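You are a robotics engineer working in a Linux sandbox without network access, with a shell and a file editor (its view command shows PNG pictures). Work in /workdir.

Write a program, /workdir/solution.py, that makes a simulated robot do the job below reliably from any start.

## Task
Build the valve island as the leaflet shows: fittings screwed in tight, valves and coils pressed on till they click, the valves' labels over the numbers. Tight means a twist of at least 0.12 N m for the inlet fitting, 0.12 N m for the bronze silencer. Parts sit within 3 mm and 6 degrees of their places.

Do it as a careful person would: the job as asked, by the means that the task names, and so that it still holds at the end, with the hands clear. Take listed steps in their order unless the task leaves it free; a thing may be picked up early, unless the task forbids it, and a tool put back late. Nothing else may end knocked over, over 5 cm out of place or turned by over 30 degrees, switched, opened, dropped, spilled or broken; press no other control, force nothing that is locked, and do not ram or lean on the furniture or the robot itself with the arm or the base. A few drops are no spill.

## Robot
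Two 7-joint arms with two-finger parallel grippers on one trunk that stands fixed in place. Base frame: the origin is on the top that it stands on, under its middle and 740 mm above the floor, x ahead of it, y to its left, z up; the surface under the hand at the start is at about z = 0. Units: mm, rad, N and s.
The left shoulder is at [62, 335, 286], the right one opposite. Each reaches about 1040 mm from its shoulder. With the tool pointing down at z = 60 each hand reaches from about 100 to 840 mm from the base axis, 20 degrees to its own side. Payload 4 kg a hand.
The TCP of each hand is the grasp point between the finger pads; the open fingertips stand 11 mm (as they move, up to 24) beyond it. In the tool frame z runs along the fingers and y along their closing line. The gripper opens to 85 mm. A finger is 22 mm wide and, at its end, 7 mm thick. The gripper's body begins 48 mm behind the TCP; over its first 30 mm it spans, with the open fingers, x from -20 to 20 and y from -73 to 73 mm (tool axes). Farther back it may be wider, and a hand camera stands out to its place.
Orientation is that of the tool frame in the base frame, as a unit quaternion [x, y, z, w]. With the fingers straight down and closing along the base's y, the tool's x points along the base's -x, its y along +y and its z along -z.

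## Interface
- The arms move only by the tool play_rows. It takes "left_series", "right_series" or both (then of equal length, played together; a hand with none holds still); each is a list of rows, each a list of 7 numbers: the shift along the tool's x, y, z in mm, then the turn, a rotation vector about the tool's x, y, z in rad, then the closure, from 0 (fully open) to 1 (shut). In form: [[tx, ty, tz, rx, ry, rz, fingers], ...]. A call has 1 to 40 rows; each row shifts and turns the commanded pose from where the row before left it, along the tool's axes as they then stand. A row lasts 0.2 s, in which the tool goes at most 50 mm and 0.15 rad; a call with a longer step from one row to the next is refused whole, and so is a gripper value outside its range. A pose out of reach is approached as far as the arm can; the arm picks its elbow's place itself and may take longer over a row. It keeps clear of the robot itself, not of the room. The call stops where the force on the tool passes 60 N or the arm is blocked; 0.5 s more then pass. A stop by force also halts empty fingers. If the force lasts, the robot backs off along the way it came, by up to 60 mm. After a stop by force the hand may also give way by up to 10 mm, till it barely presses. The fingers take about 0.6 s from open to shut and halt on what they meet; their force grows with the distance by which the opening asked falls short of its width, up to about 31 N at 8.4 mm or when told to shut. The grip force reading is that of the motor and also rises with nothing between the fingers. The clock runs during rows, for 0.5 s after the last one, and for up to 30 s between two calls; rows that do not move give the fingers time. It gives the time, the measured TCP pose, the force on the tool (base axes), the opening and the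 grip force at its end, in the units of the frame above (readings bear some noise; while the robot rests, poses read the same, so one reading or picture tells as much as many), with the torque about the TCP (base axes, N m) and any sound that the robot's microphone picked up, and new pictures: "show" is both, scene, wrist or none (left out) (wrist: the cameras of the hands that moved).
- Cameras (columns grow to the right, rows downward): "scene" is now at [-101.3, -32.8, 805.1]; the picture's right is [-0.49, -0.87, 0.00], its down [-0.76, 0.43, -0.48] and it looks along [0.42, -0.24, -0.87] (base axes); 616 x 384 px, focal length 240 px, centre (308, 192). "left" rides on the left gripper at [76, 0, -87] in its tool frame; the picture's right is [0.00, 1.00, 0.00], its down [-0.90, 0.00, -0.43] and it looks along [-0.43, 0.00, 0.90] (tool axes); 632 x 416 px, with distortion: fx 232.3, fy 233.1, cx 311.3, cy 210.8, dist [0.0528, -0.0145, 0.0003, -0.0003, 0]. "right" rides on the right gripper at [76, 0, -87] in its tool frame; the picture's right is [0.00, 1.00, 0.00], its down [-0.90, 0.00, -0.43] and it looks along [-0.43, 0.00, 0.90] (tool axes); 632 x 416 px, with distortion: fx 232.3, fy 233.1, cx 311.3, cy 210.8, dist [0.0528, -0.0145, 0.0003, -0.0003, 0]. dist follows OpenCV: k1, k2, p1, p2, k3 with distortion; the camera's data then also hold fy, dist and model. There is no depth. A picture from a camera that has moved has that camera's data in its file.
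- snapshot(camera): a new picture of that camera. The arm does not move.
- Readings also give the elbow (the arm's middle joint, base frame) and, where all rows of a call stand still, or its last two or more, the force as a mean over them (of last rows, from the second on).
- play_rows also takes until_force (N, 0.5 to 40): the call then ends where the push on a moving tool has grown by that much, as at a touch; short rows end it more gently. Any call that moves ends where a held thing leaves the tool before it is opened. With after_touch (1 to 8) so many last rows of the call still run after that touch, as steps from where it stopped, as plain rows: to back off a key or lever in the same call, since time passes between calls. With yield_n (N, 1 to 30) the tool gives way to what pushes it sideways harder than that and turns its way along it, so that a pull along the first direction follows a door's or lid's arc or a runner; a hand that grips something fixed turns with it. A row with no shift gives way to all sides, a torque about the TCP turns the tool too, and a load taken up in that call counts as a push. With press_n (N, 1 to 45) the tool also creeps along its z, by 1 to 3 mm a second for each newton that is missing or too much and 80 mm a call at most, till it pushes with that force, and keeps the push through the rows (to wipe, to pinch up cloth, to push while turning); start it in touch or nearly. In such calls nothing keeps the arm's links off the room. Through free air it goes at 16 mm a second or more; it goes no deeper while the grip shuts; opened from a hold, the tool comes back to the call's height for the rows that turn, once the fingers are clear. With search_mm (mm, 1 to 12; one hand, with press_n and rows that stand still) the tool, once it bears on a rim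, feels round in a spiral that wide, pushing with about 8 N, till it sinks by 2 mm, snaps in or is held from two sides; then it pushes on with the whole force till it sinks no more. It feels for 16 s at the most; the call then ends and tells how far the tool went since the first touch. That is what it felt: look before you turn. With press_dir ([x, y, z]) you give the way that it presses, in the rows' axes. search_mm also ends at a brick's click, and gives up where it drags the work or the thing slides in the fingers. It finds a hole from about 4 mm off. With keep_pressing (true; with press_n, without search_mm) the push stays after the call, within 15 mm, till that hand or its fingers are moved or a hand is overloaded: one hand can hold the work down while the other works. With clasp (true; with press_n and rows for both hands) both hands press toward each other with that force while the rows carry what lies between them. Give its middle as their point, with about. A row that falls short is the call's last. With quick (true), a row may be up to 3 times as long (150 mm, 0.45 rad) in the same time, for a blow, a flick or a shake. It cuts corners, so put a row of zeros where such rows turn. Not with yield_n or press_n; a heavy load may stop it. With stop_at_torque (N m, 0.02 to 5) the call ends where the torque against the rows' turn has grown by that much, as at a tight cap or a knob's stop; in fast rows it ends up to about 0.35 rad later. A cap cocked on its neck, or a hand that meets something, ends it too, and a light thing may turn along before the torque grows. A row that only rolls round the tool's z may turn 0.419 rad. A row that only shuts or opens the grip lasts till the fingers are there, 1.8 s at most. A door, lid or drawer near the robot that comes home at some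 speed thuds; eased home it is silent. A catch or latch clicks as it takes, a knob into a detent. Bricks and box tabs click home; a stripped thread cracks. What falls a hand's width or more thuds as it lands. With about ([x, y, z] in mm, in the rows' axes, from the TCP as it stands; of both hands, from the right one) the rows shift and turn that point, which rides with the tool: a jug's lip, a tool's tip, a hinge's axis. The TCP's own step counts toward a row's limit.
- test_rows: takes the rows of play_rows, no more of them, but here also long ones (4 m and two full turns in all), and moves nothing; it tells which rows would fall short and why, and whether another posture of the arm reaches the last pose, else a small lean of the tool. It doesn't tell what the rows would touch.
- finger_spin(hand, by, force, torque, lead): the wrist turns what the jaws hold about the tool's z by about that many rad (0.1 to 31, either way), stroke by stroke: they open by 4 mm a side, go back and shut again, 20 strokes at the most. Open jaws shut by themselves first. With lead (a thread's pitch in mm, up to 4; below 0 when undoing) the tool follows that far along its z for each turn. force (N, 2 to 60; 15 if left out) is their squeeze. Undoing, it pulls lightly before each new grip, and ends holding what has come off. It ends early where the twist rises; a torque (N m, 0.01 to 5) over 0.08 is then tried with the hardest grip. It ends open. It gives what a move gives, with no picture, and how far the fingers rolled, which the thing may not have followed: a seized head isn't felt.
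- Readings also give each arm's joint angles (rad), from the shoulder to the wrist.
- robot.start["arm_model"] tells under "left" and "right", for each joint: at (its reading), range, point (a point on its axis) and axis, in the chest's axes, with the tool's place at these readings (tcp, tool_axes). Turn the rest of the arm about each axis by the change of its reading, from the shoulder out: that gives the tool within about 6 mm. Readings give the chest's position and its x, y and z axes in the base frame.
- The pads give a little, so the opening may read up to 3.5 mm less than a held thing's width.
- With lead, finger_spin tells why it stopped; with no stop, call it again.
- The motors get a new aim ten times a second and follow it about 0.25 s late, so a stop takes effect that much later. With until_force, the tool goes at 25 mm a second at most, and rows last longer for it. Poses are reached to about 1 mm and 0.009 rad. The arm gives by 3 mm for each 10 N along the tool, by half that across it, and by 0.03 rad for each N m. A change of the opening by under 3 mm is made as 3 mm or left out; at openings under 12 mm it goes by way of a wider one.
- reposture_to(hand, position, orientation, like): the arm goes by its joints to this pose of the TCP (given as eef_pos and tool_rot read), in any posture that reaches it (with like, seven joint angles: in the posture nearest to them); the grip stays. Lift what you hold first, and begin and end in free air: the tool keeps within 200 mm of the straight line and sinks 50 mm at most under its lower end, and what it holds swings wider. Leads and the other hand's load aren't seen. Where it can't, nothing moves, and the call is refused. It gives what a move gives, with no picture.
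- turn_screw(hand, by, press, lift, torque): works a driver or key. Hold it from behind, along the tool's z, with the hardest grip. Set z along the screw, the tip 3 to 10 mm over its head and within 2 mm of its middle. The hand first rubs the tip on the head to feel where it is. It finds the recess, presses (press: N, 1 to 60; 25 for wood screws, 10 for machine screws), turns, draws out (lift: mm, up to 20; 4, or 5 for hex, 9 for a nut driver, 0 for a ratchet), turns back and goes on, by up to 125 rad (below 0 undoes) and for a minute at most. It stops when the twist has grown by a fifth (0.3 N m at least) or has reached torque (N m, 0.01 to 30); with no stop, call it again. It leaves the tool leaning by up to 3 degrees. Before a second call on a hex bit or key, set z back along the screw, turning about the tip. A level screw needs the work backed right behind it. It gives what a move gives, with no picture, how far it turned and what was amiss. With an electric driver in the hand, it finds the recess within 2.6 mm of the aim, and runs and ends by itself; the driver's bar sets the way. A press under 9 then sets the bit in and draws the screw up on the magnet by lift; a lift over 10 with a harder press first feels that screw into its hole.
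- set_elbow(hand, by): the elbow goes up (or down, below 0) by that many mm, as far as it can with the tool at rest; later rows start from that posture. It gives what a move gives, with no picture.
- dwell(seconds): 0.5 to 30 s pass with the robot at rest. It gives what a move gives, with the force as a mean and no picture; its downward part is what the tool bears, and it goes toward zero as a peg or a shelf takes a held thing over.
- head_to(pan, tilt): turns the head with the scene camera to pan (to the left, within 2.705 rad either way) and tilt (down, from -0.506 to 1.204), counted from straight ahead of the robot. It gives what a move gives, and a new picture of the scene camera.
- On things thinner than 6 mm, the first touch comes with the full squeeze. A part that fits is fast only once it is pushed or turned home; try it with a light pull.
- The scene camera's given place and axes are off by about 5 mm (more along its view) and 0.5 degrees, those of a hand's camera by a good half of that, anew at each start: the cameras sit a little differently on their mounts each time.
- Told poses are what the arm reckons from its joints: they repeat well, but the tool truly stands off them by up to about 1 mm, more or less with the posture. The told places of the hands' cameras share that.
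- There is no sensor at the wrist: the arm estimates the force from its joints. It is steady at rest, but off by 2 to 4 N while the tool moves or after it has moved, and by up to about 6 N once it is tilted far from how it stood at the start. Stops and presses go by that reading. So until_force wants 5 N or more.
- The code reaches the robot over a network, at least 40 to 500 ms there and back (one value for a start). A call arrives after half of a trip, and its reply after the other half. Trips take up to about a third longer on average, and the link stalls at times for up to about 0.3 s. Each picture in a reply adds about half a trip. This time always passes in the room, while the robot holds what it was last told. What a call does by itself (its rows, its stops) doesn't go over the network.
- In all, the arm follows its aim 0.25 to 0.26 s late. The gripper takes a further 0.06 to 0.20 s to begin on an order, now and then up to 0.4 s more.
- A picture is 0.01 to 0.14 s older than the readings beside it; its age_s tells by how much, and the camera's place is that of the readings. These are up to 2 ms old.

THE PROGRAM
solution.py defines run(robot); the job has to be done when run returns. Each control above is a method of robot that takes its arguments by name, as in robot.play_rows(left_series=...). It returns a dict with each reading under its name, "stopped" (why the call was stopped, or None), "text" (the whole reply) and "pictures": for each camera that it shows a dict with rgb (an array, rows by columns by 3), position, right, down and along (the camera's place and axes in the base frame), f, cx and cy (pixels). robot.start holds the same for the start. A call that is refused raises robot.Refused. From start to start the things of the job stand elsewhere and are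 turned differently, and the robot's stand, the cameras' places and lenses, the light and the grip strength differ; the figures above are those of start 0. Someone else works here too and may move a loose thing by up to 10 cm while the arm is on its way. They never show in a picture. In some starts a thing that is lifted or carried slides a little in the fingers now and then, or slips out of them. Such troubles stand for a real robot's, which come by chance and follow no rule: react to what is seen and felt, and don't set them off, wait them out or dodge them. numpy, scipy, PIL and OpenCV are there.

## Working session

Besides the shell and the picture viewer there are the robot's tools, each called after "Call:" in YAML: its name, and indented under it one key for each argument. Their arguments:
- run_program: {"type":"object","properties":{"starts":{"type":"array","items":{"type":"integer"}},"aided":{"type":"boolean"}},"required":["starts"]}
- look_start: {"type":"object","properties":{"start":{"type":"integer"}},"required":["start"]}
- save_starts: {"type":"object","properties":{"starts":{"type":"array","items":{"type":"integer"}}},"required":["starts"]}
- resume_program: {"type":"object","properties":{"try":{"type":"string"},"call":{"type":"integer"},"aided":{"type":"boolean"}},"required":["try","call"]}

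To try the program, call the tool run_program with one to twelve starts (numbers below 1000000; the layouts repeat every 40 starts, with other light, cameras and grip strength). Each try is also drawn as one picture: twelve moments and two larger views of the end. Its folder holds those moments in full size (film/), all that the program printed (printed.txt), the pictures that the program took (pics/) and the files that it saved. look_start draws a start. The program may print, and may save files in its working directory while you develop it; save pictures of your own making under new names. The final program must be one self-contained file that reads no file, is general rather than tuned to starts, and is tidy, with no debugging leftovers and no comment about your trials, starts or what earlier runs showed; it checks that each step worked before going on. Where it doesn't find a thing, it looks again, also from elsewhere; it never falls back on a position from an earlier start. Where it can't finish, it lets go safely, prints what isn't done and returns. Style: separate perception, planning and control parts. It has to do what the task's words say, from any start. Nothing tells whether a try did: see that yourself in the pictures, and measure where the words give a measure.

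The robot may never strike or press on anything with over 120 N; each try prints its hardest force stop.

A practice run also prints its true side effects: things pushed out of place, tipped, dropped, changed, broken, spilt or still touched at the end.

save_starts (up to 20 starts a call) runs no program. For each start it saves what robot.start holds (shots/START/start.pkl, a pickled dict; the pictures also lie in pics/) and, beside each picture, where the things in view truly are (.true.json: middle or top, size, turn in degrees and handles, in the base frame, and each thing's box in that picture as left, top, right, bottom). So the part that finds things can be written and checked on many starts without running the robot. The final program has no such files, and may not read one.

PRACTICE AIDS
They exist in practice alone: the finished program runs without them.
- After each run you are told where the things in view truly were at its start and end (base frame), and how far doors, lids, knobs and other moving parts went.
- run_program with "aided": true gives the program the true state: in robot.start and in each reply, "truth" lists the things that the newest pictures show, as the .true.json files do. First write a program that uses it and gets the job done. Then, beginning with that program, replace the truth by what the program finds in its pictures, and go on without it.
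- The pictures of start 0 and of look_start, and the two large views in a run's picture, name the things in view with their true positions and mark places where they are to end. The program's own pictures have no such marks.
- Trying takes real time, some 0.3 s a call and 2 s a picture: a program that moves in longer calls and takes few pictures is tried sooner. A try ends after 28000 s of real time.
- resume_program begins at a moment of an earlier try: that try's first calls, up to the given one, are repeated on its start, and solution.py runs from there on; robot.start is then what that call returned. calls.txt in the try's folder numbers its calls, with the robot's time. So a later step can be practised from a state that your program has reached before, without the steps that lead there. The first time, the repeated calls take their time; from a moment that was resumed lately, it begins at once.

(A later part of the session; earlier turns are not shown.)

```bash
cd /workdir; cat dev/p3_view.py dev/p4_bench.py
```

```text
# ======================================================================================
# Perception
# ======================================================================================

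def cloud(paint, share, mean, spread, ties):
    """A cluster of a paint's colours (see View.colours), from its spreads and their correlations."""
    ab, av, bv = ties
    covariance = np.outer(spread, spread) * [[1, ab, av], [ab, 1, bv], [av, bv, 1]]
    return paint, share, mean, np.linalg.inv(np.linalg.cholesky(covariance))


#CLOUDS
PAINT_CLOUDS = [cloud(*row) for row in [
    ("mat", 3, (0, 0, -0.05), (0.035, 0.035, 0.2), (0, 0, 0)),
    ("red", 1, (1.3, 0.1, -0.5), (0.2, 0.1, 0.3), (0, 0, 0)),
    ("blue", 1, (-0.35, 0.85, -0.3), (0.15, 0.15, 0.3), (0, 0, 0)),
    ("yellow", 1, (0.45, -1.1, 0), (0.08, 0.25, 0.3), (0, 0, 0)),
    ("green", 1, (-0.65, -0.35, -0.3), (0.2, 0.1, 0.3), (0, 0, 0)),
    ("orange", 1, (0.85, -0.6, 0), (0.1, 0.2, 0.3), (0, 0, 0)),
    ("pale", 1, (0.22, 0.08, 0.35), (0.06, 0.05, 0.3), (0, 0, 0)),
    ("bronze", 1, (0.5, -0.5, 0), (0.1, 0.15, 0.3), (0, 0, 0)),
    ("dark", 1, (0.15, 0.08, -1.1), (0.1, 0.1, 0.35), (0, 0, 0)),
]]
#END


def sample(image, pixels):
    """An image's values at fractional pixels, given in an array of any shape."""
    flat = np.asarray(pixels, np.float32).reshape(-1, 2)
    rows = np.zeros((len(flat) // 1024 + 1, 1024, 2), np.float32)
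    rows.reshape(-1, 2)[:len(flat)] = flat
    values = cv2.remap(image, rows, None, cv2.INTER_LINEAR, borderMode=cv2.BORDER_REPLICATE)
    return values.reshape(-1, *image.shape[2:])[:len(flat)].reshape(pixels.shape[:-1] + image.shape[2:])


class View:
    """A picture with its camera's pose and lens, and the things known to block its sight."""

    def __init__(self, picture, camera, blockers=(), known_mat=None):
        self.known_mat = known_mat
        self.rgb = np.asarray(picture["rgb"])[..., :3].astype(np.float32)
        self.camera, self.eye, self.blockers = camera, camera[:3, 3], list(blockers)
        self.focal = np.array([picture["f"], picture.get("fy", picture["f"])])
        self.centre = np.array([picture["cx"], picture["cy"]]) - 0.5
        self.lens = np.array(picture.get("dist", np.zeros(5)), float)
        self.size = np.array(self.rgb.shape[1::-1])
        self.tone = cv2.GaussianBlur(np.sqrt(self.rgb + 4), (0, 0), 0.6)

    def project(self, points):
        local = carry(inverse(self.camera), points)
        flat = np.clip(local[..., :2] / np.maximum(local[..., 2:], 1e-3), -1.7, 1.7)
        x, y = flat[..., 0], flat[..., 1]
        k1, k2, p1, p2, k3 = self.lens
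        r2 = np.minimum(x * x + y * y, 3.2)
        gain = 1 + r2 * (k1 + r2 * (k2 + r2 * k3))
        bent = np.stack([x * gain + 2 * p1 * x * y + p2 * (r2 + 2 * x * x),
                         y * gain + 2 * p2 * x * y + p1 * (r2 + 2 * y * y)], -1)
        return bent * self.focal + self.centre

    def scale(self, points):
        """Millimetres per pixel at these points."""
        return np.linalg.norm(np.asarray(points) - self.eye, axis=-1) / self.focal[0]

    def frames(self, points, border=4):
        """Whether each point is in the picture."""
        pixels = self.project(points)
        return ((pixels > border) & (pixels < self.size - 1 - border)).all(-1)

    def shows(self, points, skip=None):
        """Whether each point is in the picture and behind no known thing."""
        seen = self.frames(points)
        if self.blockers:
            offsets = np.array([carry(T, shape.middle) for shape, T in self.blockers]) - self.eye
            aside = (offsets ** 2).sum(1) - np.maximum(unit(points - self.eye) @ offsets.T, 0) ** 2
            near = seen[..., None] & (aside < [shape.radius ** 2 for shape, _ in self.blockers])
            for k in np.flatnonzero(near.reshape(-1, len(offsets)).any(0)):
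                (shape, T), risk = self.blockers[k], near[..., k]
                if shape is not skip:
                    seen[risk] &= ~shape.hides(carry(inverse(T), points[risk]), carry(inverse(T), self.eye), 0.4)
        return seen

    @cached_property
    def logs(self):
        """Per pixel, on a log scale: red to green, blue to green, brightness."""
        red, green, blue = np.log(cv2.GaussianBlur(self.rgb, (0, 0), 0.6) + 10).transpose(2, 0, 1)
        return np.dstack([red - green, blue - green, (red + green + blue) / 3])

    @cached_property
    def mat(self):
        """The mat's colour; at first sight, the greenest that fills a good part of the picture."""
        logs, mat = self.logs[::6, ::6].reshape(-1, 3), self.known_mat
        if mat is None:
            lit = logs[logs[:, 2] > np.percentile(logs[:, 2], 90) - 1.1]
            mat = np.median(lit[lit[:, 0] <= np.percentile(lit[:, 0], 20)], 0)
        alike = logs[(np.abs(logs - mat) < (0.06, 0.06, 0.7)).all(1)]
        return np.median(alike, 0) if len(alike) > 200 else mat

    @cached_property
    def colours(self):
        """The logs against the mat's, with the unevenness of the light taken out."""
        colours = self.logs - self.mat
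        coarse = colours[4::8, 4::8]
        on_mat = (np.abs(coarse) < (0.07, 0.07, 0.9)).all(2).astype(np.float32)
        light = cv2.GaussianBlur(on_mat * coarse[..., 2], (0, 0), 3) / (cv2.GaussianBlur(on_mat, (0, 0), 3) + 0.02)
        colours[..., 2] -= cv2.resize(light, tuple(self.size))
        return colours

    @cached_property
    def paints(self):
        """Per paint, a picture of how likely each pixel shows it."""
        odds = {}
        for paint, share, mean, inverse_spread in PAINT_CLOUDS:
            miss = cv2.transform(self.colours - np.float32(mean), np.float32(inverse_spread))
            cloud = np.float32(share * np.linalg.det(inverse_spread)) / (1 + (miss * miss).sum(2) / 6) ** 4.5
            odds[paint] = odds.get(paint, 0) + cloud
        total = sum(odds.values()) + np.float32(1e-4)
        return {paint: cloud / total for paint, cloud in odds.items()}


Edges = namedtuple("Edges", "index target normal weight")


def find_edges(view, shape, T, reach):
    """For each edge point that shows, the picture's edge within reach pixels across it."""
    index = shape.edges_seen(carry(inverse(T), view.eye))
    index = index[view.shows(carry(T, shape.edge[index]), skip=shape)]
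    pixels = view.project(carry(T, shape.edge[index]))
    along = view.project(carry(T, shape.edge[index] + 0.5 * shape.tangent[index])) - pixels
    along = unit(along)
    normal = along[:, ::-1] * (1, -1)
    steps = np.arange(-np.ceil(2 * reach) - 2, np.ceil(2 * reach) + 3) * 0.5
    lines = pixels[:, None] + steps[:, None] * normal[:, None]
    profile = sum(sample(view.tone, lines + side * along[:, None]) for side in (-0.8, 0, 0.8)) / 3
    slope = np.linalg.norm(profile[:, 2:] - profile[:, :-2], axis=2)
    before, at, after, steps = slope[:, :-2], slope[:, 1:-1], slope[:, 2:], steps[2:-2]
    worth = np.where((at >= before) & (at > after), at / (at + 0.6), 0) * np.exp(-(steps / reach) ** 2)
    best = np.arange(len(index)), worth.argmax(1)
    before, at, after = before[best], at[best], after[best]
    offset = steps[best[1]] + 0.25 * np.clip((after - before) / np.maximum(2 * at - before - after, 1e-6), -1, 1)
    weight = np.where(worth[best] > 0, at ** 2 / (at ** 2 + 0.45 ** 2), 0)
    return Edges(index, pixels + offset[:, None] * normal, normal, weight)


def edge_misses(view, shape, T, edges):
    return ((view.project(carry(T, shape.edge[edges.index])) - edges.target) * edges.normal).sum(1)


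def settle(misses, weight, values, spread, tolerance):
    """One robust Gauss-Newton step; spread is how far each value is expected from zero."""
    base = misses(values)
    slopes = np.column_stack([(misses(values + 0.01 * step) - base) / 0.01 for step in np.diag(spread)])
    weight = weight / (1 + (base / tolerance) ** 2) ** 2
    normal = slopes.T @ (slopes * weight[:, None]) + np.eye(len(spread))
    return values - spread * np.linalg.solve(normal, slopes.T @ (weight * base) + values / spread)


def refine(pieces, posed, spread, reaches):
    """The pose that best lays shapes' edges on the pictures'.

    A piece is a view, a shape and the shape's place in the frame that is sought; posed maps
    free values, each expected within its spread of zero, to that frame's pose.
    """
    values, spread = np.zeros(len(spread)), np.array(spread, float)
    for reach in reaches:
        found = [find_edges(view, shape, posed(values) @ place, reach) for view, shape, place in pieces]

        def misses(values):
            T = posed(values)
            return np.concatenate([edge_misses(view, shape, T @ place, edges)
                                   for (view, shape, place), edges in zip(pieces, found)])

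        values = settle(misses, np.concatenate([edges.weight for edges in found]), values, spread, reach / 2)
    return posed(values)


def refine_resting(view, shape, T, reaches, rolls=False):
    """Refines a pose by sliding and swivelling it on its support, and maybe by rolling it."""
    middle = carry(T, shape.middle)

    def posed(values):
        moved = shift(*(middle + (*values[:2], 0))) @ turn(Z, values[2]) @ shift(*-middle) @ T
        return moved @ turn(Z, values[3]) if rolls else moved

    return refine([(view, shape, np.eye(4))], posed, (4, 4, 0.1, 0.3)[:3 + rolls], reaches)


def edge_support(view, shape, T):
    """The share of the shape's visible edges that the picture bears out."""
    edges = find_edges(view, shape, T, 1.5)
    fit = edges.weight * np.exp(-(edge_misses(view, shape, T, edges) / 1.1) ** 2)
    return float(fit.mean()) if len(fit) else 0.0


def paint_agreement(view, shape, index, pixels):
    """How likely the pixels (one for each skin point, along the last axis) have that point's paint."""
    agreement = np.zeros(pixels.shape[:-1])
    for paint in set(shape.paint[index]):
        own = shape.paint[index] == paint
        agreement[..., own] = sample(view.paints[paint], pixels[..., own, :])
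    return agreement


class Sighting:
    """How well a picture bears out a part at a pose: its paints, its edges, and the share that shows."""

    def __init__(self, view, kind, T):
        self.kind, self.pose, shape = kind, T, kind.shape
        index, square = shape.skin_seen(carry(inverse(T), view.eye))
        points = carry(T, shape.skin[index])
        weight = square * view.shows(points, skip=shape)
        self.paint = weight @ paint_agreement(view, shape, index, view.project(points)) / max(weight.sum(), 1e-6)
        self.edge, self.share = edge_support(view, shape, T), weight.sum() / square.sum()
        self.merit = self.paint * self.edge
        self.scale = view.scale(T[:3, 3])
        self.credible = self.share > 0.6 and self.paint > 0.5 and self.edge > 0.45


def sight(view, kind, T):
    """Fits a resting part to the picture, starting from a pose near its true one."""
    reach = np.clip(3.0 / view.scale(T[:3, 3]), 2, 5)
    T = refine_resting(view, kind.shape, T, (reach, reach, 0.7 * reach, 1.5))
    rolls = kind.family == "fitting" and rest_of(T) == "lying"
    if kind.family == "fitting":
        T = max((T @ turn(Z, roll * DEG) for roll in range(0, 60, 10)),
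                key=lambda rolled: edge_support(view, kind.shape, rolled))
    return Sighting(view, kind, refine_resting(view, kind.shape, T, (1.5, 1.2), rolls))


def best_sighting(view, kind, place):
    """The best way to see a part of this kind resting about this place."""
    shape, trials = kind.shape, []
    slides = (ground((0, 0), 3, 1) * (4.0 if kind.family == "valve" else 2.5)).reshape(-1, 3)
    for rest, resting in enumerate(kind.rests):
        is_round = kind.family != "valve" and rest_of(resting) != "lying"
        for yaw in [0] if is_round else np.arange(24) * 15 * DEG:
            T = turn(Z, yaw) @ resting
            T = shift(*(place - carry(T, shape.middle) * (1, 1, 0))) @ T
            index, square = shape.skin_seen(carry(inverse(T), view.eye))
            index, square = index[::1 + len(index) // 90], square[::1 + len(index) // 90]
            pixels = view.project(carry(T, shape.skin[index]) + slides[:, None])
            scores = paint_agreement(view, shape, index, pixels) @ square / square.sum()
            trials.append((scores.max(), rest, yaw, shift(*slides[scores.argmax()]) @ T))
    trials.sort(key=lambda trial: -trial[0])
    chosen = []
    for score, rest, yaw, T in trials:
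        fresh = all(rest != other[0] or abs(wrap(yaw - other[1])) > 40 * DEG for other in chosen)
        if fresh and score > max(0.35, 0.7 * trials[0][0]) and len(chosen) < 6:
            chosen.append((rest, yaw, T))
    return max((sight(view, kind, T) for _, _, T in chosen), key=lambda seen: seen.merit, default=None)


def seeds(view, kind, grid, pixels, allowed):
    """The places in a grid of points, which show at these pixels, that have the kind's paints."""
    blur = (8.0 if kind.family == "valve" else 5.0) / np.linalg.norm(grid[0, 1] - grid[0, 0])
    shares = [cv2.GaussianBlur(sample(view.paints[paint], pixels) * allowed, (0, 0), blur) for paint in kind.paints]
    strength = sum(shares)
    mixed = np.min([cv2.GaussianBlur(share, (0, 0), blur) for share in shares], 0) > 0.025
    peaks = (strength >= cv2.dilate(strength, np.ones((7, 7)))) & (strength > 0.42) & mixed
    return grid[peaks][np.argsort(-strength[peaks])]


def find_block(view, shape, centre, reach):
    """The likeliest pose of a long block of one paint within reach of a place, and its score (0 to 1)."""
    block, spacing = shape.solids[0], 5.0
    half = block.high.max(0)
    grid = ground(centre, reach + half[1], spacing, half[2])
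    votes = (sample(view.paints[block.paint], view.project(grid)) - 0.5) * view.shows(grid, skip=shape)
    offsets, trials = ground((0, 0), spacing * (half[1] // spacing + 8), spacing), []
    for yaw in np.arange(-90, 90, 3) * DEG:
        outside = (np.abs(carry(turn(Z, -yaw), offsets)) - half)[..., :2].max(-1)
        inner, band = outside < 0, (outside >= 0) & (outside < 24)
        scores = cv2.filter2D(np.float32(votes), -1, inner / inner.sum() - band / band.sum(),
                              borderType=cv2.BORDER_CONSTANT)
        trials.append((shift(*grid.reshape(-1, 3)[scores.argmax(), :2]) @ turn(Z, yaw), float(scores.max())))
    return max(trials, key=lambda trial: trial[1])


def fit_block(view, shape, rough):
    """The exact pose of a block, whichever way round it lies, and how well its edges agree."""
    poses = [refine_resting(view, shape, rough @ turn(Z, yaw), (6, 5, 3, 2, 1.5, 1.2)) for yaw in (0, np.pi)]
    return max(((T, edge_support(view, shape, T)) for T in poses), key=lambda fit: fit[1])


def label_evidence(view, kind, T):
    """Above zero where the picture has a coloured valve's label at its -x end, below at the other."""
    plain, painted = (next(np.array(mean[:2]) for paint, _, mean, _ in PAINT_CLOUDS if paint == wanted)
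                      for wanted in ("pale", kind.paints[0]))
    for end in (-1, 1):
        points = carry(T, [(41 * end, y, z) for y in range(-5, 6, 2) for z in range(14, 21, 2)])
        square = unit(view.eye - points.mean(0)) @ T[:3, 0] * end
        if 12 * square / view.scale(points[0]) > 4 and view.shows(points, skip=kind.shape).all():
            hue = sample(view.colours, view.project(points))[:, :2].mean(0)
            tint = (hue - plain) @ (painted - plain) / np.sum((painted - plain) ** 2)
            return end * float(np.clip((tint - 0.45) / 0.2, -1, 1))
    return 0.0


class HandCamera:
    """A hand's camera, whose true place on the hand is learnt from how it sees the open pads."""

    def __init__(self):
        self.place, self.pad_views, self.mat = HAND_CAMERA, [], None

    def learn(self, picture, width):
        if width > FULL_OPENING - 2 and len(self.pad_views) < 4:
            self.pad_views.append((View(picture, np.eye(4)), pads(width), np.eye(4)))
            self.place = inverse(refine(self.pad_views, lambda values: inverse(HAND_CAMERA @ twist(values)),
                                        (3, 3, 3, 0.005, 0.005, 0.005), (8, 6, 4, 3, 2, 1.5, 1.2, 1.2)))


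def told_camera(picture):
    return aim(picture["along"], picture["right"], picture["position"])


# --- The bench as it is known ---------------------------------------------------------

CELL, MAP_CORNER, MAP_SIZE = 10.0, np.array([-400.0, -1100.0]), (140, 220)
CELLS = np.dstack([(np.indices(MAP_SIZE).transpose(1, 2, 0) + 0.5) * CELL + MAP_CORNER, np.zeros(MAP_SIZE)])
TALL = 290.0
SHARP = 1.75


def map_values(heights, points):
    """What a map of the bench, of any fineness, holds under these points."""
    cell = np.float32(CELL * MAP_SIZE[0] / len(heights))
    rows, columns = (np.clip((points[..., k] - MAP_CORNER[k]) / cell, 0, heights.shape[k] - 1).astype(int)
                     for k in (0, 1))
    return heights[rows, columns]


def draw_heights(heights, things):
    """Raises a map of the bench to the tops of these things."""
    cell = CELL * MAP_SIZE[0] / len(heights)
    pieces = [carry(T, np.vstack([solid.low, solid.high])) for shape, T in things for solid in shape.solids]
    drawn = np.zeros_like(heights)
    for corners in sorted(pieces, key=lambda corners: corners[:, 2].max()):
        outline = np.int32(16 * ((corners[:, :2] - MAP_CORNER) / cell - 0.5))[:, ::-1]
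        cv2.fillConvexPoly(drawn, cv2.convexHull(outline.copy()), float(corners[:, 2].max()), shift=4)
    return np.maximum(heights, drawn)


def widened(heights, cells):
    return cv2.dilate(heights, cv2.getStructuringElement(cv2.MORPH_ELLIPSE, (2 * cells + 1,) * 2))


class Part:
    """A part as last seen. label is the evidence that its pose has the label at the right end."""

    def __init__(self, seen):
        self.kind, self.pose, self.scale = seen.kind, seen.pose, seen.scale
        self.label = 0.0 if len(self.kind.stems) == 2 else np.inf
        self.seat, self.hand, self.setbacks = None, None, Counter()

    @property
    def middle(self):
        return carry(self.pose, self.kind.shape.middle)

    def read_label(self, view):
        """Adds what the picture tells of the label; returns whether the pose had to be turned round."""
        if len(self.kind.stems) == 2:
            self.label = np.clip(self.label, 0, 1.5) + label_evidence(view, self.kind, self.pose)
        if self.label >= 0:
            return False
        self.pose, self.label = self.pose @ turn(Z, np.pi), -self.label
        return True

    def overlaps(self, kind, T):
        corners = carry(inverse(self.pose) @ T, np.vstack([kind.shape.skin, kind.shape.middle]))
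        return np.mean(self.kind.shape.depth(corners) < 1.0) > 0.1


class Bench:
    """The manifold, the rack and the parts, and how high anything else may stand."""

    def __init__(self, robot_body):
        self.robot_body = robot_body
        self.manifold, self.rack, self.parts = None, None, []
        self.ceiling = np.float32(TALL * (CELLS[..., 0] > 0))
        self.bare = np.zeros(MAP_SIZE, bool)
        self.sharpness = np.full(MAP_SIZE, np.inf)

    def fixtures(self):
        return [(shape, T) for shape, T in ((MANIFOLD, self.manifold), (RACK, self.rack)) if T is not None]

    def things(self, without=None):
        return self.fixtures() + [(part.kind.shape, part.pose) for part in self.parts if part is not without]

    def loose(self, kind=None):
        return [part for part in self.parts if not (part.seat or part.hand) and kind in (None, part.kind)]

    def missing(self):
        return list(NEEDED - Counter(part.kind for part in self.parts))

    def open_seats(self, seats):
        return [seat for seat in seats if not any(part.seat is seat for part in self.parts)]

    def carve(self, view):
        """Where the mat shows behind a point, nothing stands as high as that point."""
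        mat = cv2.erode(view.paints["mat"], np.ones((3, 3)))
        self.bare |= view.frames(CELLS) & (sample(mat, view.project(CELLS)) > 0.6)
        self.ceiling[self.bare] = 0
        for level in (25, 50, 80, 120, 170, 230):
            higher = self.ceiling > level
            points = CELLS[higher] + level * Z
            free = view.frames(points) & (sample(mat, view.project(points)) > 0.6)
            self.ceiling[higher] = np.where(free, level, self.ceiling[higher])

    def clutter(self):
        """The heights of the big things that have no part in the job."""
        known = widened(draw_heights(np.zeros_like(self.ceiling), self.things() + self.robot_body), 1) > 0
        rest = np.where(known, np.float32(0), self.ceiling)
        return np.minimum(rest, widened(cv2.morphologyEx(rest, cv2.MORPH_OPEN, np.ones((6, 6))), 2))

    def searched_area(self):
        """Where loose parts may lie: on the mat round the manifold."""
        mat = cv2.morphologyEx(np.uint8(self.bare), cv2.MORPH_CLOSE, np.ones((7, 7))) > 0
        near = (np.abs(carry(inverse(self.manifold), CELLS)[..., :2]) < (480, 620)).all(-1)
        return near & (mat | (self.ceiling == 0) & (CELLS[..., 0] > 0)) & (self.clutter() == 0)

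    def absorb(self, view):
        """Learns from a hand's picture; returns the loose parts that it bears out."""
        self.carve(view)
        near = view.scale(CELLS) < SHARP
        near[near] = view.shows(CELLS[near])
        self.sharpness[near] = np.minimum(self.sharpness[near], view.scale(CELLS[near]))
        if self.rack is None:
            self.find_rack(view)
        confirmed, doubted = self.recheck(view)
        for part in self.discover(view, doubted):
            self.parts.append(part)
            confirmed.append(part)
        for part in confirmed:
            part.read_label(view)
        return confirmed

    def find_rack(self, view):
        rough, score = find_block(view, RACK, view.eye, 300)
        if score > 0.55 and view.scale(rough[:3, 3]) < SHARP:
            T, support = fit_block(view, RACK, rough)
            if support > 0.5 and view.shows(carry(T, RACK.corners), skip=RACK).all():
                self.rack = T

    def recheck(self, view):
        """Sorts the loose parts that should show into those that do and those in doubt."""
        confirmed, doubted = [], []
        for part in self.loose():
            if view.scale(part.middle) > SHARP or not view.frames(part.middle, 12):
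                continue
            seen = Sighting(view, part.kind, part.pose)
            better = seen.scale < 1.1 * part.scale
            if seen.share > 0.6 and (better or not seen.credible):
                seen = sight(view, part.kind, part.pose)
            if seen.credible:
                confirmed.append(part)
                part.pose, part.scale = seen.pose, min(part.scale, seen.scale)
            elif seen.share > 0.75 and seen.paint < 0.3:
                self.forget(part)
            elif seen.share > 0.75:
                doubted.append(part)
        return confirmed, doubted

    def forget(self, part):
        """Drops a part that is no longer where it was; the bench round it wants a new look."""
        self.parts.remove(part)
        self.sharpness[np.linalg.norm((CELLS - part.middle)[..., :2], axis=-1) < 170] = np.inf

    def discover(self, view, doubted):
        """Finds parts where none is known, and drops the older entries that they replace."""
        known = [part for part in self.parts if part not in doubted and not part.hand]
        taken = draw_heights(np.zeros(np.multiply(MAP_SIZE, 2), np.float32),
                             self.fixtures() + [(part.kind.shape, part.pose) for part in known])
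        grid = ground(view.eye, 360, 3, 14)
        allowed = ((view.scale(grid) < SHARP) & (map_values(taken, grid) == 0)
                   & map_values(self.searched_area(), grid))
        allowed[allowed] = view.shows(grid[allowed])
        pixels = view.project(grid)
        sightings = [best_sighting(view, kind, seed * (1, 1, 0)) for kind in NEEDED
                     for seed in seeds(view, kind, grid, pixels, allowed)[:NEEDED[kind] + 3]]
        found = []
        for seen in sorted((seen for seen in sightings if seen and seen.credible), key=lambda seen: -seen.merit):
            twins = [part for part in self.parts + found if part.kind is seen.kind and NEEDED[seen.kind] == 1]
            if any(part.overlaps(seen.kind, seen.pose) for part in known + found) or any(
                    part.seat or part.hand or part in found for part in twins):
                continue
            found.append(Part(seen))
            for part in self.loose():
                if part in twins or part.overlaps(seen.kind, seen.pose):
                    found[-1].setbacks = part.setbacks
                    self.parts.remove(part)
        return found


def locate_seat(view, bench, anchor):
    """The pose of the manifold or the rack as this picture has it, so that the hand's own errors cancel."""
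    shape, T = (MANIFOLD, bench.manifold) if anchor is MANIFOLD else (RACK, bench.rack)
    pieces = [(view, shape, np.eye(4))]
    pieces += [(view, part.kind.shape, part.seat.place) for part in bench.parts
               if shape is MANIFOLD and part.seat and part.kind.family == "valve"]
    return refine(pieces, lambda values: T @ twist((*values[:2], 0, 0, 0, values[2])), (1.5, 1.5, 0.005), (4, 3, 2, 1.5))


def locate_in_hand(view, kind, tool, held):
    """How a part sits between the pads, where it may have slid or tipped from its pose held."""
    def slid(values):
        pivot = shift(z=12)
        return tool @ pivot @ twist(values) @ inverse(pivot) @ held

    def fitted(start):
        spread = (2.5, 0.3, 2.5, 0.01, 0.06, 0.01)
        return Sighting(view, kind, refine([(view, kind.shape, np.eye(4))], lambda values: slid(start + values),
                                           spread, (6, 4, 3, 2, 1.5, 1.2)))

    seen = fitted(np.zeros(6))
    if seen.edge < 0.55:
        starts = [np.array([x, 0, z, 0, tip * DEG, 0]) for x, z, tip in product((-5, 0, 5), (0, 5), (-10, 0, 10))]
        other = max(map(fitted, starts), key=lambda seen: seen.merit)
        seen = other if other.merit > 1.15 * seen.merit else seen
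    return seen
```

```bash
cd /workdir; cat dev/p5_plan.py dev/p6_control.py
```

```text
# ======================================================================================
# Planning
# ======================================================================================

# --- Grasps ---------------------------------------------------------------------------

Grasp = namedtuple("Grasp", "tool width opening cost fits")
"""The tool's pose in a part's frame, and whether the part can be fitted from this grip."""

HOVER = 65.0
STEEPEST = np.cos(66 * DEG)


def pinch(frame, lean, camera, span, depth, width, fits=False):
    """A grasp that closes along the frame's y on what reaches over a span of its z.

    The hand leans from z towards x, with its camera on that side (1) or the other (-1).
    The pads stay within the span and go no further than depth beyond the axis.
    """
    sine, cosine = np.sin(lean * DEG), np.cos(lean * DEG)
    approach = -X * sine - Z * cosine
    tip = X * min(11 * abs(cosine) - depth, 0) + Z * (span[0] + 11 * sine if lean <= 90 else span[1] - 11 * sine)
    tool = frame @ aim(approach, camera * np.cross(Y, -approach), tip - approach * finger_reach(width))
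    return Grasp(tool, width, round(width + 16), (lean / 30) ** 2 * 0.8 if fits else 0.0, fits)


@lru_cache(maxsize=None)
def grasps_of(kind):
    sides, grasps = (1, -1), []
    if kind.family == "valve":
        for yaw, camera in product((0, np.pi), sides):
            grasps += [pinch(turn(Z, yaw), lean, camera, (11 - lean / 5, None), 11, 20, True)
                       for lean in (0, 15, 30) if lean or camera > 0]
            grasps += [pinch(shift(x) @ turn(Z, yaw + 90 * DEG), lean, camera, (VALVE_TOP + 1.5, None), 8, 9)
                       for x in kind.stems for lean in (0, 25, 35, 45, 55, 65) if lean or camera > 0]
        for side, yaw, lean, camera in product(sides, (0, np.pi), (0, 25), sides):
            flat = shift(z=VALVE_TOP / 2) @ turn(X, side * 90 * DEG) @ turn(Z, yaw)
            grasps += [pinch(flat, lean, camera, (-7, None), 11, VALVE_TOP)] if lean or camera > 0 else []
        return grasps
    if kind.family == "coil":
        span, width, fitting_leans = (7, COIL_HEIGHT - 3), 21.8, (0, 15, 30)
    else:
        span, width, fitting_leans = (THREAD + 2.5, 30), 23, (0,)
    for roll, lean, camera in product(np.arange(12) * 30 * DEG, (0, 15, 30), sides):
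        if lean or camera > 0:
            low = (span[0] - lean / 15, span[1])
            grasps.append(pinch(turn(Z, roll), lean, camera, low, 11, width, lean in fitting_leans))
    for lean, camera in product((35, 45, 55, 65, 90, 125, 145), sides):
        low = (span[0] - 1 if kind.family == "fitting" else 2, span[1])
        grasps.append(pinch(np.eye(4), lean, camera, low, 9, width))
    return grasps


def grasp_frame(kind, T):
    """A part's pose without the roll that makes no odds: a round part lies with its x axis up."""
    if kind.family == "valve":
        return T
    return aim(T[:3, 2], Z if rest_of(T) == "lying" else X, T[:3, 3])


# --- Free room ------------------------------------------------------------------------

def surface(solids, spacing):
    points = [point for solid in solids for point, _, _ in solid.skin(spacing)]
    points += [a + share * (b - a) for solid in solids for a, b, *_ in solid.edges()
               for share in (0, *middles(np.linalg.norm(b - a), spacing), 1)]
    return np.unique(np.round(np.array(points) / 2), axis=0).astype(np.float32) * 2


@lru_cache(maxsize=None)
def hand_points(opening, spacing):
    """Points over the hand's surface, closer together on the fingertips."""
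    tips = fingers(opening, [(11, (0, 7), (0, 12))])
    corners = np.vstack([ring for solid in tips for ring in (solid.low, solid.high)])
    return np.vstack([surface(hand_solids(opening) + CAMERA_BODY, spacing), surface(tips, spacing / 2), corners])


@lru_cache(maxsize=None)
def grasping_points(width, opening):
    """Points over the room that the hand takes as it comes in along its axis and shuts."""
    hand = hand_points(opening, 12)
    shut = hand_points(width, 12)
    return np.vstack([shut[shut[:, 2] > 10]] + [hand - back * Z for back in (0, HOVER / 2, HOVER)])


@lru_cache(maxsize=None)
def part_points(kind):
    return surface(kind.shape.solids, 12)


def carried(tools, points):
    return points @ tools[..., :3, :3].swapaxes(-1, -2) + tools[..., None, :3, 3]


Route = namedtuple("Route", "rise postures drop")
"""Straight up by rise, from posture to posture by the joints, and straight down by drop."""

STANCES = [(swivel, wrist) for wrist in (1, -1) for swivel in (0, 0.35, -0.35, 0.7, -0.7)]


class Room:
    """The room over the bench as one arm finds it: what it can reach, and by which way."""

    def __init__(self, arm, bench, other_arm, without=None):
        self.arm = arm
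        coarse = draw_heights(bench.clutter(), other_arm)
        fine = cv2.resize(coarse, None, fx=5, fy=5, interpolation=cv2.INTER_NEAREST)
        fine = draw_heights(fine, bench.things(without) + bench.robot_body)
        self.close = widened(fine, 1)
        coarse = fine.reshape(MAP_SIZE[0], 5, MAP_SIZE[1], 5).max((1, 3))
        self.wide, self.for_links = widened(coarse, 1) + 15, widened(coarse, 5) + 55

    def fits(self, tool, points):
        points = carry(tool, points)
        return bool((points[:, 2] > map_values(self.close, points)).all())

    def links_clear(self, joints):
        axes = self.arm.forward(joints)[1]
        spans = [(axes[:, 1], axes[:, 3], (0.5, 0.65, 0.8)), (axes[:, 3], axes[:, 5], (0, 0.2, 0.4, 0.6, 0.8)),
                 (axes[:, 5], axes[:, 6], (0, 0.3, 0.6))]
        points = np.array([a + share * (b - a) for a, b, shares in spans for share in shares])
        return bool((points[..., 2] > map_values(self.for_links, points)).all())

    def postures(self, moves):
        """For each short move (a few tool poses), the cost and the postures of its best stance."""
        count, length = moves.shape[:2]
        best, postures = np.full(count, np.inf), np.zeros((count, length, 7))
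        for swivel, wrist in STANCES:
            toll = 0.8 * swivel ** 2 + 0.6 * (wrist < 0)
            open_ = np.flatnonzero(best > toll)
            joints = self.arm.backward(moves[open_].reshape(-1, 4, 4), swivel, wrist).reshape(-1, length, 7)
            slack = np.minimum(joints - self.arm.limits[:, 0], self.arm.limits[:, 1] - joints).min(1)
            bent = np.abs(joints[..., [3, 5]]).min(1)
            cost = toll + (np.maximum(1 - slack / 0.45, 0) ** 2).sum(1) * 2 + np.maximum(1 - bent / 0.45, 0).sum(1)
            sound = (slack > 0.07).all(1) & (np.ptp(joints, axis=1) < 0.9).all(1) & (bent[:, 0] > 0.3)
            better = sound & (cost < best[open_])
            best[open_[better]], postures[open_[better]] = cost[better], joints[better]
        return best, postures

    def passes(self, start, goal, points):
        """Whether hand, load and links keep well clear between two postures."""
        steps = 2 + int(np.abs(goal - start) @ (18, 18, 14, 14, 9, 9, 4))
        joints = np.linspace(start, goal, steps)
        points = carried(self.arm.forward(joints)[0].astype(np.float32), points)
        return bool((points[..., 2] > map_values(self.wide, points)).all()) and self.links_clear(joints)

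    def lifts(self, joints, points):
        """The heights to which the tool can go straight up and be clear there, each with its posture."""
        heights = np.array([0, 40, 90, 160, 240, 330])
        tool = self.arm.forward(joints)[0][0]
        ways = self.arm.backward(np.array([raised(tool, height) for height in heights]),
                                 self.arm.swivel(joints), np.sign(joints[5]))
        ways = joints + ways - ways[0]
        sound = (np.abs(np.diff(ways, axis=0)) < 0.8).all(1) & self.arm.allows(ways[1:], 0.04)
        count = 1 + int(np.cumprod(sound).sum())
        ways[0] = joints
        return [(height, way) for height, way in zip(heights[:count], ways) if self.passes(way, way, points)]

    def route(self, start, goal, points):
        """The shortest way found from one posture to another, or None."""
        vias = [[]] + [[via] for via in self.arm.vias(start, goal)]
        trials = [(0.004 * (rise + drop) + 0.3 * (bool(rise) + bool(drop)) + 0.5 * len(via)
                   + np.abs(np.diff([first, *via, last], axis=0)).max(1).sum(), rise, [first, *via, last], drop)
                  for (rise, first), via, (drop, last)
                  in product(self.lifts(start, points), vias, self.lifts(goal, points))]
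        known = {}
        for _, rise, postures, drop in sorted(trials, key=lambda trial: trial[0]):
            for a, b in zip(postures, postures[1:]):
                if (id(a), id(b)) not in known:
                    known[id(a), id(b)] = self.passes(a, b, points)
                if not known[id(a), id(b)]:
                    break
            else:
                return Route(rise, postures, drop)
        return None


# --- What to do next ------------------------------------------------------------------

Trip = namedtuple("Trip", "hand tool route")
Stage = namedtuple("Stage", "name places tolls")
"""The poses among which a part may be put next, each with a cost of its own."""
Transfer = namedtuple("Transfer", "hand grasp stage place pick_postures put_postures")


def near_moves(tools):
    """Each tool pose with the poses behind it and above it from which it is come to."""
    return np.stack([tools, tools @ shift(z=-HOVER), shift(z=HOVER) @ tools], 1)


class Planner:
    """Chooses hands, grasps, places and ways, for the bench and the arms as they stand."""

    def __init__(self, arms, bench, joints, busy):
        self.arms, self.bench, self.joints, self.busy = arms, bench, joints, busy
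        self.rooms = {}

    def room(self, hand, without=None):
        if (hand, without) not in self.rooms:
            other = next(name for name in HANDS if name != hand)
            posture = self.joints[other] if self.busy is None else self.arms[other].parked(self.joints[other])
            self.rooms[hand, without] = Room(self.arms[hand], self.bench, self.arms[other].outline(posture), without)
        return self.rooms[hand, without]

    def effort(self, hand, postures):
        """The cost of getting to these postures, with that of a change of hands."""
        return 0.25 * np.abs(postures - self.joints[hand]).max(-1) + 1.2 * (hand != self.busy)

    def trip(self, hand, tool, posture, points, without=None):
        route = self.room(hand, without).route(self.joints[hand], posture, points)
        return route and Trip(hand, tool, route)

    def parking(self, hand):
        posture = self.arms[hand].parked(self.joints[hand])
        return self.trip(hand, self.arms[hand].forward(posture)[0][0], posture, hand_points(FULL_OPENING, 25))

    def look(self, target, distance, facing=None, shun=()):
        """A trip that brings a camera to see the target, from the side that it is facing if given."""
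        ray, tools, tolls = unit(HAND_CAMERA[:3, 2] - 0.17 * HAND_CAMERA[:3, 1]), [], []
        for yaw, lean, far in product(np.arange(12) * 30 * DEG, (0, -20, 20, -35), (1, 1.2, 1.45)):
            T = aim(-Z, heading(yaw)) @ turn(Y, lean * DEG)
            back = -T[:3, :3] @ ray
            if facing is None or back @ facing > 0.5:
                tools.append(shift(*(target + back * distance * far - carry(T, HAND_CAMERA[:3, 3]))) @ T)
                tolls.append(abs(lean) / 40 + 5 * (far - 1) + 3 * sum(back @ other > 0.97 for other in shun))
        points, trials = hand_points(FULL_OPENING, 25), []
        for hand in HANDS:
            costs, postures = self.room(hand).postures(np.array(tools)[:, None])
            costs += tolls + self.effort(hand, postures[:, 0])
            trials += [(costs[k], hand, tools[k], postures[k, 0]) for k in np.flatnonzero(np.isfinite(costs))]
        for _, hand, tool, posture in sorted(trials, key=lambda trial: trial[0]):
            room, eye = self.room(hand), carry(tool, HAND_CAMERA[:3, 3])
            line = np.linspace(target + 45 * unit(eye - target), eye, 40)
            if (line[:, 2] > map_values(room.close, line)).all() and room.passes(posture, posture, points):
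                trip = self.trip(hand, tool, posture, points)
                if trip:
                    return trip
        return None

    def spots(self, part):
        """Well seen places on the bare mat with room for a part, and how little room each has."""
        bench = self.bench
        taken = draw_heights(bench.clutter(), bench.things(part) + bench.robot_body) > 0
        free = bench.searched_area() & (bench.sharpness < SHARP) & ~taken
        room = cv2.distanceTransform(np.uint8(free), cv2.DIST_L2, 5) * CELL
        least, spots = part.kind.shape.radius + 12, []
        worth = np.minimum(room, least + 40) - 0.03 * np.linalg.norm(CELLS - bench.manifold[:3, 3], axis=-1)
        worth[room < least] = -np.inf
        while len(spots) < 20 and np.isfinite(worth.max()):
            cell = np.unravel_index(worth.argmax(), MAP_SIZE)
            spots.append((CELLS[cell], max(1 - (room[cell] - least) / 40, 0)))
            worth[np.linalg.norm(CELLS - CELLS[cell], axis=-1) < 90] = -np.inf
        return spots

    def stages(self, part, seat):
        """The part's seat, then the places where it may stand, then those where it may lie."""
        kind, bench = part.kind, self.bench
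        yaws = [turn(Z, yaw) for yaw in np.arange(12) * 30 * DEG]
        place = bench.manifold @ seat.place
        seats = [place] if kind.family == "valve" else [place @ yaw for yaw in yaws]
        stages, spots = [Stage("seat", np.array(seats), np.zeros(len(seats)))], self.spots(part)
        for rest in ("upright", "lying"):
            places = [(shift(*spot) @ yaw @ grasp_frame(kind, resting),
                       cramped + 0.002 * np.linalg.norm(spot - place[:3, 3]))
                      for resting in kind.rests if rest_of(resting) == rest
                      for (spot, cramped), yaw in product(spots, yaws)]
            if rest == "upright" and kind.family == "fitting" and bench.rack is not None:
                holes = [bench.rack @ shift(*hole, RACK_TOP - THREAD) for hole in RACK_HOLES]
                places += [(hole @ yaw, -4.0) for hole, yaw in product(holes, yaws)
                           if all(distance(hole, other.pose) > 25 for other in bench.loose() if other is not part)]
            if places:
                stages.append(Stage(rest, *map(np.array, zip(*places))))
        return stages

    def puts(self, part, hand, grasp, stage):
        """The places of a stage that the arm reaches with this grasp: cost, place and postures."""
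        tools = stage.places @ grasp.tool
        steep = np.flatnonzero(-tools[:, 2, 2] > STEEPEST)
        if not len(steep) or (stage.name == "seat" and not grasp.fits):
            return []
        costs, postures = self.room(hand, part).postures(near_moves(tools[steep]))
        return [(cost + stage.tolls[k], stage.places[k], posture)
                for cost, k, posture in zip(costs, steep, postures) if np.isfinite(cost)]

    def admits(self, part, hand, grasp, place, postures, seated=False):
        """Whether hand and arm have room at a place of the part."""
        room, tool = self.room(hand, part), place @ grasp.tool
        points = grasping_points(round(grasp.width), release_opening(grasp) if seated else grasp.opening)
        turns = np.arange(6) * 30 * DEG if seated and part.kind.family == "fitting" else [0]
        return all(room.fits(tool @ turn(Z, angle), points) for angle in turns) and room.links_clear(postures)

    def picks(self, part, start, hand, stage):
        """The grasps by which the hand can take a part from a pose: cost, grasp and postures."""
        frame = grasp_frame(part.kind, start)
        grasps = [grasp for grasp in grasps_of(part.kind) if -(frame @ grasp.tool)[2, 2] > STEEPEST
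                  and (grasp.fits or stage.name != "seat")
                  and (-(stage.places @ grasp.tool)[:, 2, 2] > STEEPEST).any()]
        if not grasps:
            return []
        tools = frame @ np.array([grasp.tool for grasp in grasps])
        costs, postures = self.room(hand, part).postures(near_moves(tools))
        costs += self.effort(hand, postures[:, 1]) + 1.5 * (1 + tools[:, 2, 2])
        costs += [grasp.cost + 1.5 * part.setbacks[hand, id(grasp)] for grasp in grasps]
        picks = ((costs[k], grasps[k], postures[k]) for k in np.argsort(costs) if np.isfinite(costs[k])
                 and self.admits(part, hand, grasps[k], frame, postures[k]))
        return list(islice(picks, 40 if stage.name == "seat" else 6))

    def best_transfer(self, part, stages, offers):
        """The cheapest transfer to the last of the stages from which the earlier ones can be reached.

        An offer is a hand with a cost, a grasp and the postures from which it sets out.
        """
        stage, dead_ends = stages[-1], []
        trials = [(cost + toll + 0.25 * np.abs(there[2] - here[2]).max(), Transfer(hand, grasp, stage, place, here, there))
                  for hand, cost, grasp, here in offers for toll, place, there in self.puts(part, hand, grasp, stage)]
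        for _, transfer in islice(sorted(trials, key=lambda trial: trial[0]), 400):
            hand, grasp, _, place, here, there = transfer
            frame = grasp_frame(part.kind, place)
            if len(dead_ends) > 8:
                break
            if (any(np.allclose(frame, other) for other in dead_ends)
                    or not self.admits(part, hand, grasp, place, there, stage.name == "seat")):
                continue
            if len(stages) > 1 and not self.transfer(part, place, stages[:-1], onward=True):
                dead_ends.append(frame)
            elif self.room(hand, part).route(here[2], there[2], load_points(part.kind, grasp)):
                return transfer
        return None

    def transfer(self, part, start, stages, onward=False):
        """The transfer that brings a part furthest towards its seat, or None."""
        for count in range(len(stages) if onward else 1, len(stages) + 1):
            offers = [(hand, *pick) for hand in HANDS for pick in self.picks(part, start, hand, stages[count - 1])]
            transfer = self.best_transfer(part, stages[:count], offers)
            if transfer:
                return transfer
        return None

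    def delivery(self, part, grasp, stages):
        """Where a part in the hand goes: as far as can be, else anywhere."""
        offers = [(part.hand, 0.0, grasp, np.tile(self.joints[part.hand], (3, 1)))]
        choices = [stages[:count] for count in range(1, len(stages) + 1)] + [[stage] for stage in stages[1:]]
        return next(filter(None, (self.best_transfer(part, chosen, offers) for chosen in choices)), None)


def release_opening(grasp):
    return round(grasp.width + 10)


def load_points(kind, grasp):
    """Points over the hand and the part that it holds."""
    return np.vstack([hand_points(round(grasp.width), 25), carry(inverse(grasp.tool), part_points(kind))])


# ======================================================================================
# Control
# ======================================================================================

class Setback(Exception):
    """A step did not go as planned; the job goes on from what is then seen."""


class Rig:
    """The robot's controls, with its newest readings and the poses last asked of its hands."""

    def __init__(self, robot):
        self.robot, self.state, self.sounds = robot, robot.start, []
        chest = pose(np.array(self.state["chest axes"]).T, self.state["chest position"])
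        self.arms = {hand: Arm(self.state["arm_model"][hand], chest) for hand in HANDS}
        self.aims = {hand: self.tool(hand) for hand in HANDS}
        self.closures = dict.fromkeys(HANDS, 0.0)

    def tool(self, hand):
        return pose(Rotation.from_quat(self.state[hand + "_tool_rot"]).as_matrix(), self.state[hand + "_eef_pos"])

    def joints(self, hand):
        return np.array(self.state[hand + "_joint angles"])

    def width(self, hand):
        return self.state[hand + "_width"]

    def call(self, control, **arguments):
        try:
            reply = getattr(self.robot, control)(**arguments)
        except self.robot.Refused as refusal:
            raise Setback(f"{control} was refused: {refusal}") from None
        self.state = {**self.state, "stopped": None, **reply}
        self.sounds += [reply["heard"]] if "heard" in reply else []
        return reply

    def arrive(self, hand, goal):
        """Notes where the hand is now aimed; returns whether that is the goal."""
        tool = self.tool(hand)
        there = not self.state["stopped"] and distance(tool, goal) < 5 and angle_between(tool, goal) < 0.04
        self.aims[hand] = goal if there else tool
        return there

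    def slide(self, hand, goal, step=40.0, **options):
        """Moves the tool straight towards a pose, by that many mm a row; returns whether it got there."""
        start = self.aims[hand]
        count = int(max(distance(start, goal) / step, angle_between(start, goal) / 0.12)) + 1
        way = [blend(start, goal, k / count) for k in range(count + 1)]
        rows = [[*(inverse(a) @ b)[:3, 3].tolist(), *rotation_between(a, b).tolist(), self.closures[hand]]
                for a, b in zip(way, way[1:])]
        for first in range(0, count, 40):
            self.call("play_rows", **{hand + "_series": rows[first:first + 40]}, **options)
            if not self.arrive(hand, way[min(first + 40, count)]):
                return False
        return True

    def glide(self, hand, goal, step=40.0, **options):
        if not self.slide(hand, goal, step, **options):
            raise Setback(f"the {hand} hand fell short: {self.state['stopped'] or 'out of reach'}")

    def stay(self, hand, count=1, **options):
        return self.call("play_rows", **{hand + "_series": [[0.0] * 6 + [self.closures[hand]]] * count}, **options)

    def grip(self, hand, opening):
        closure = 1 - opening / FULL_OPENING
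        if closure != self.closures[hand]:
            self.closures[hand] = closure
            self.stay(hand)

    def swing(self, hand, start, goal, tool=None):
        """Goes from posture to posture by the joints, in halves where the tool would stray or sink."""
        arm = self.arms[hand]
        tools = arm.forward(np.linspace(start, goal, 13))[0]
        way = tools[:, :3, 3]
        stray = np.linalg.norm(way - np.linspace(way[0], way[-1], 13), axis=1).max()
        if stray > 130 or way[:, 2].min() < min(way[0, 2], way[-1, 2]) - 25:
            self.swing(hand, start, (start + goal) / 2)
            self.swing(hand, (start + goal) / 2, goal, tool)
            return
        tool = tools[-1] if tool is None else tool
        self.call("reposture_to", hand=hand, position=tool[:3, 3].tolist(),
                  orientation=Rotation.from_matrix(tool[:3, :3]).as_quat().tolist(), like=goal.tolist())
        if not self.arrive(hand, tool) or np.abs(self.joints(hand) - goal)[[3, 5, 6]].max() > 0.5:
            raise Setback(f"the {hand} arm did not reach its posture: {self.state['stopped']}")

    def travel(self, trip):
        hand, tool, (rise, postures, drop) = trip
        if rise:
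            self.glide(hand, raised(self.aims[hand], rise))
        for start, goal in zip(postures, postures[1:]):
            self.swing(hand, start, goal, raised(tool, drop) if goal is postures[-1] else None)
        if drop:
            self.glide(hand, tool)

    def press(self, hand, force, search=None):
        """Pushes straight down with that force, feeling round for the hole if a search width is given."""
        options = {"press_n": force, "press_dir": (-self.aims[hand][2, :3]).tolist()}
        self.stay(hand, 3, **options, **({"search_mm": search} if search else {}))
        self.aims[hand] = self.tool(hand)

    def spin(self, hand, angle, torque, lead):
        """Screws the held thing in; the fingers end open."""
        reply = self.call("finger_spin", hand=hand, by=angle, force=25, torque=torque, lead=lead)
        self.aims[hand], self.closures[hand] = self.tool(hand), 1 - self.width(hand) / FULL_OPENING
        return reply

    def picture(self, camera):
        return self.call("snapshot", camera=camera)["pictures"][camera]
```

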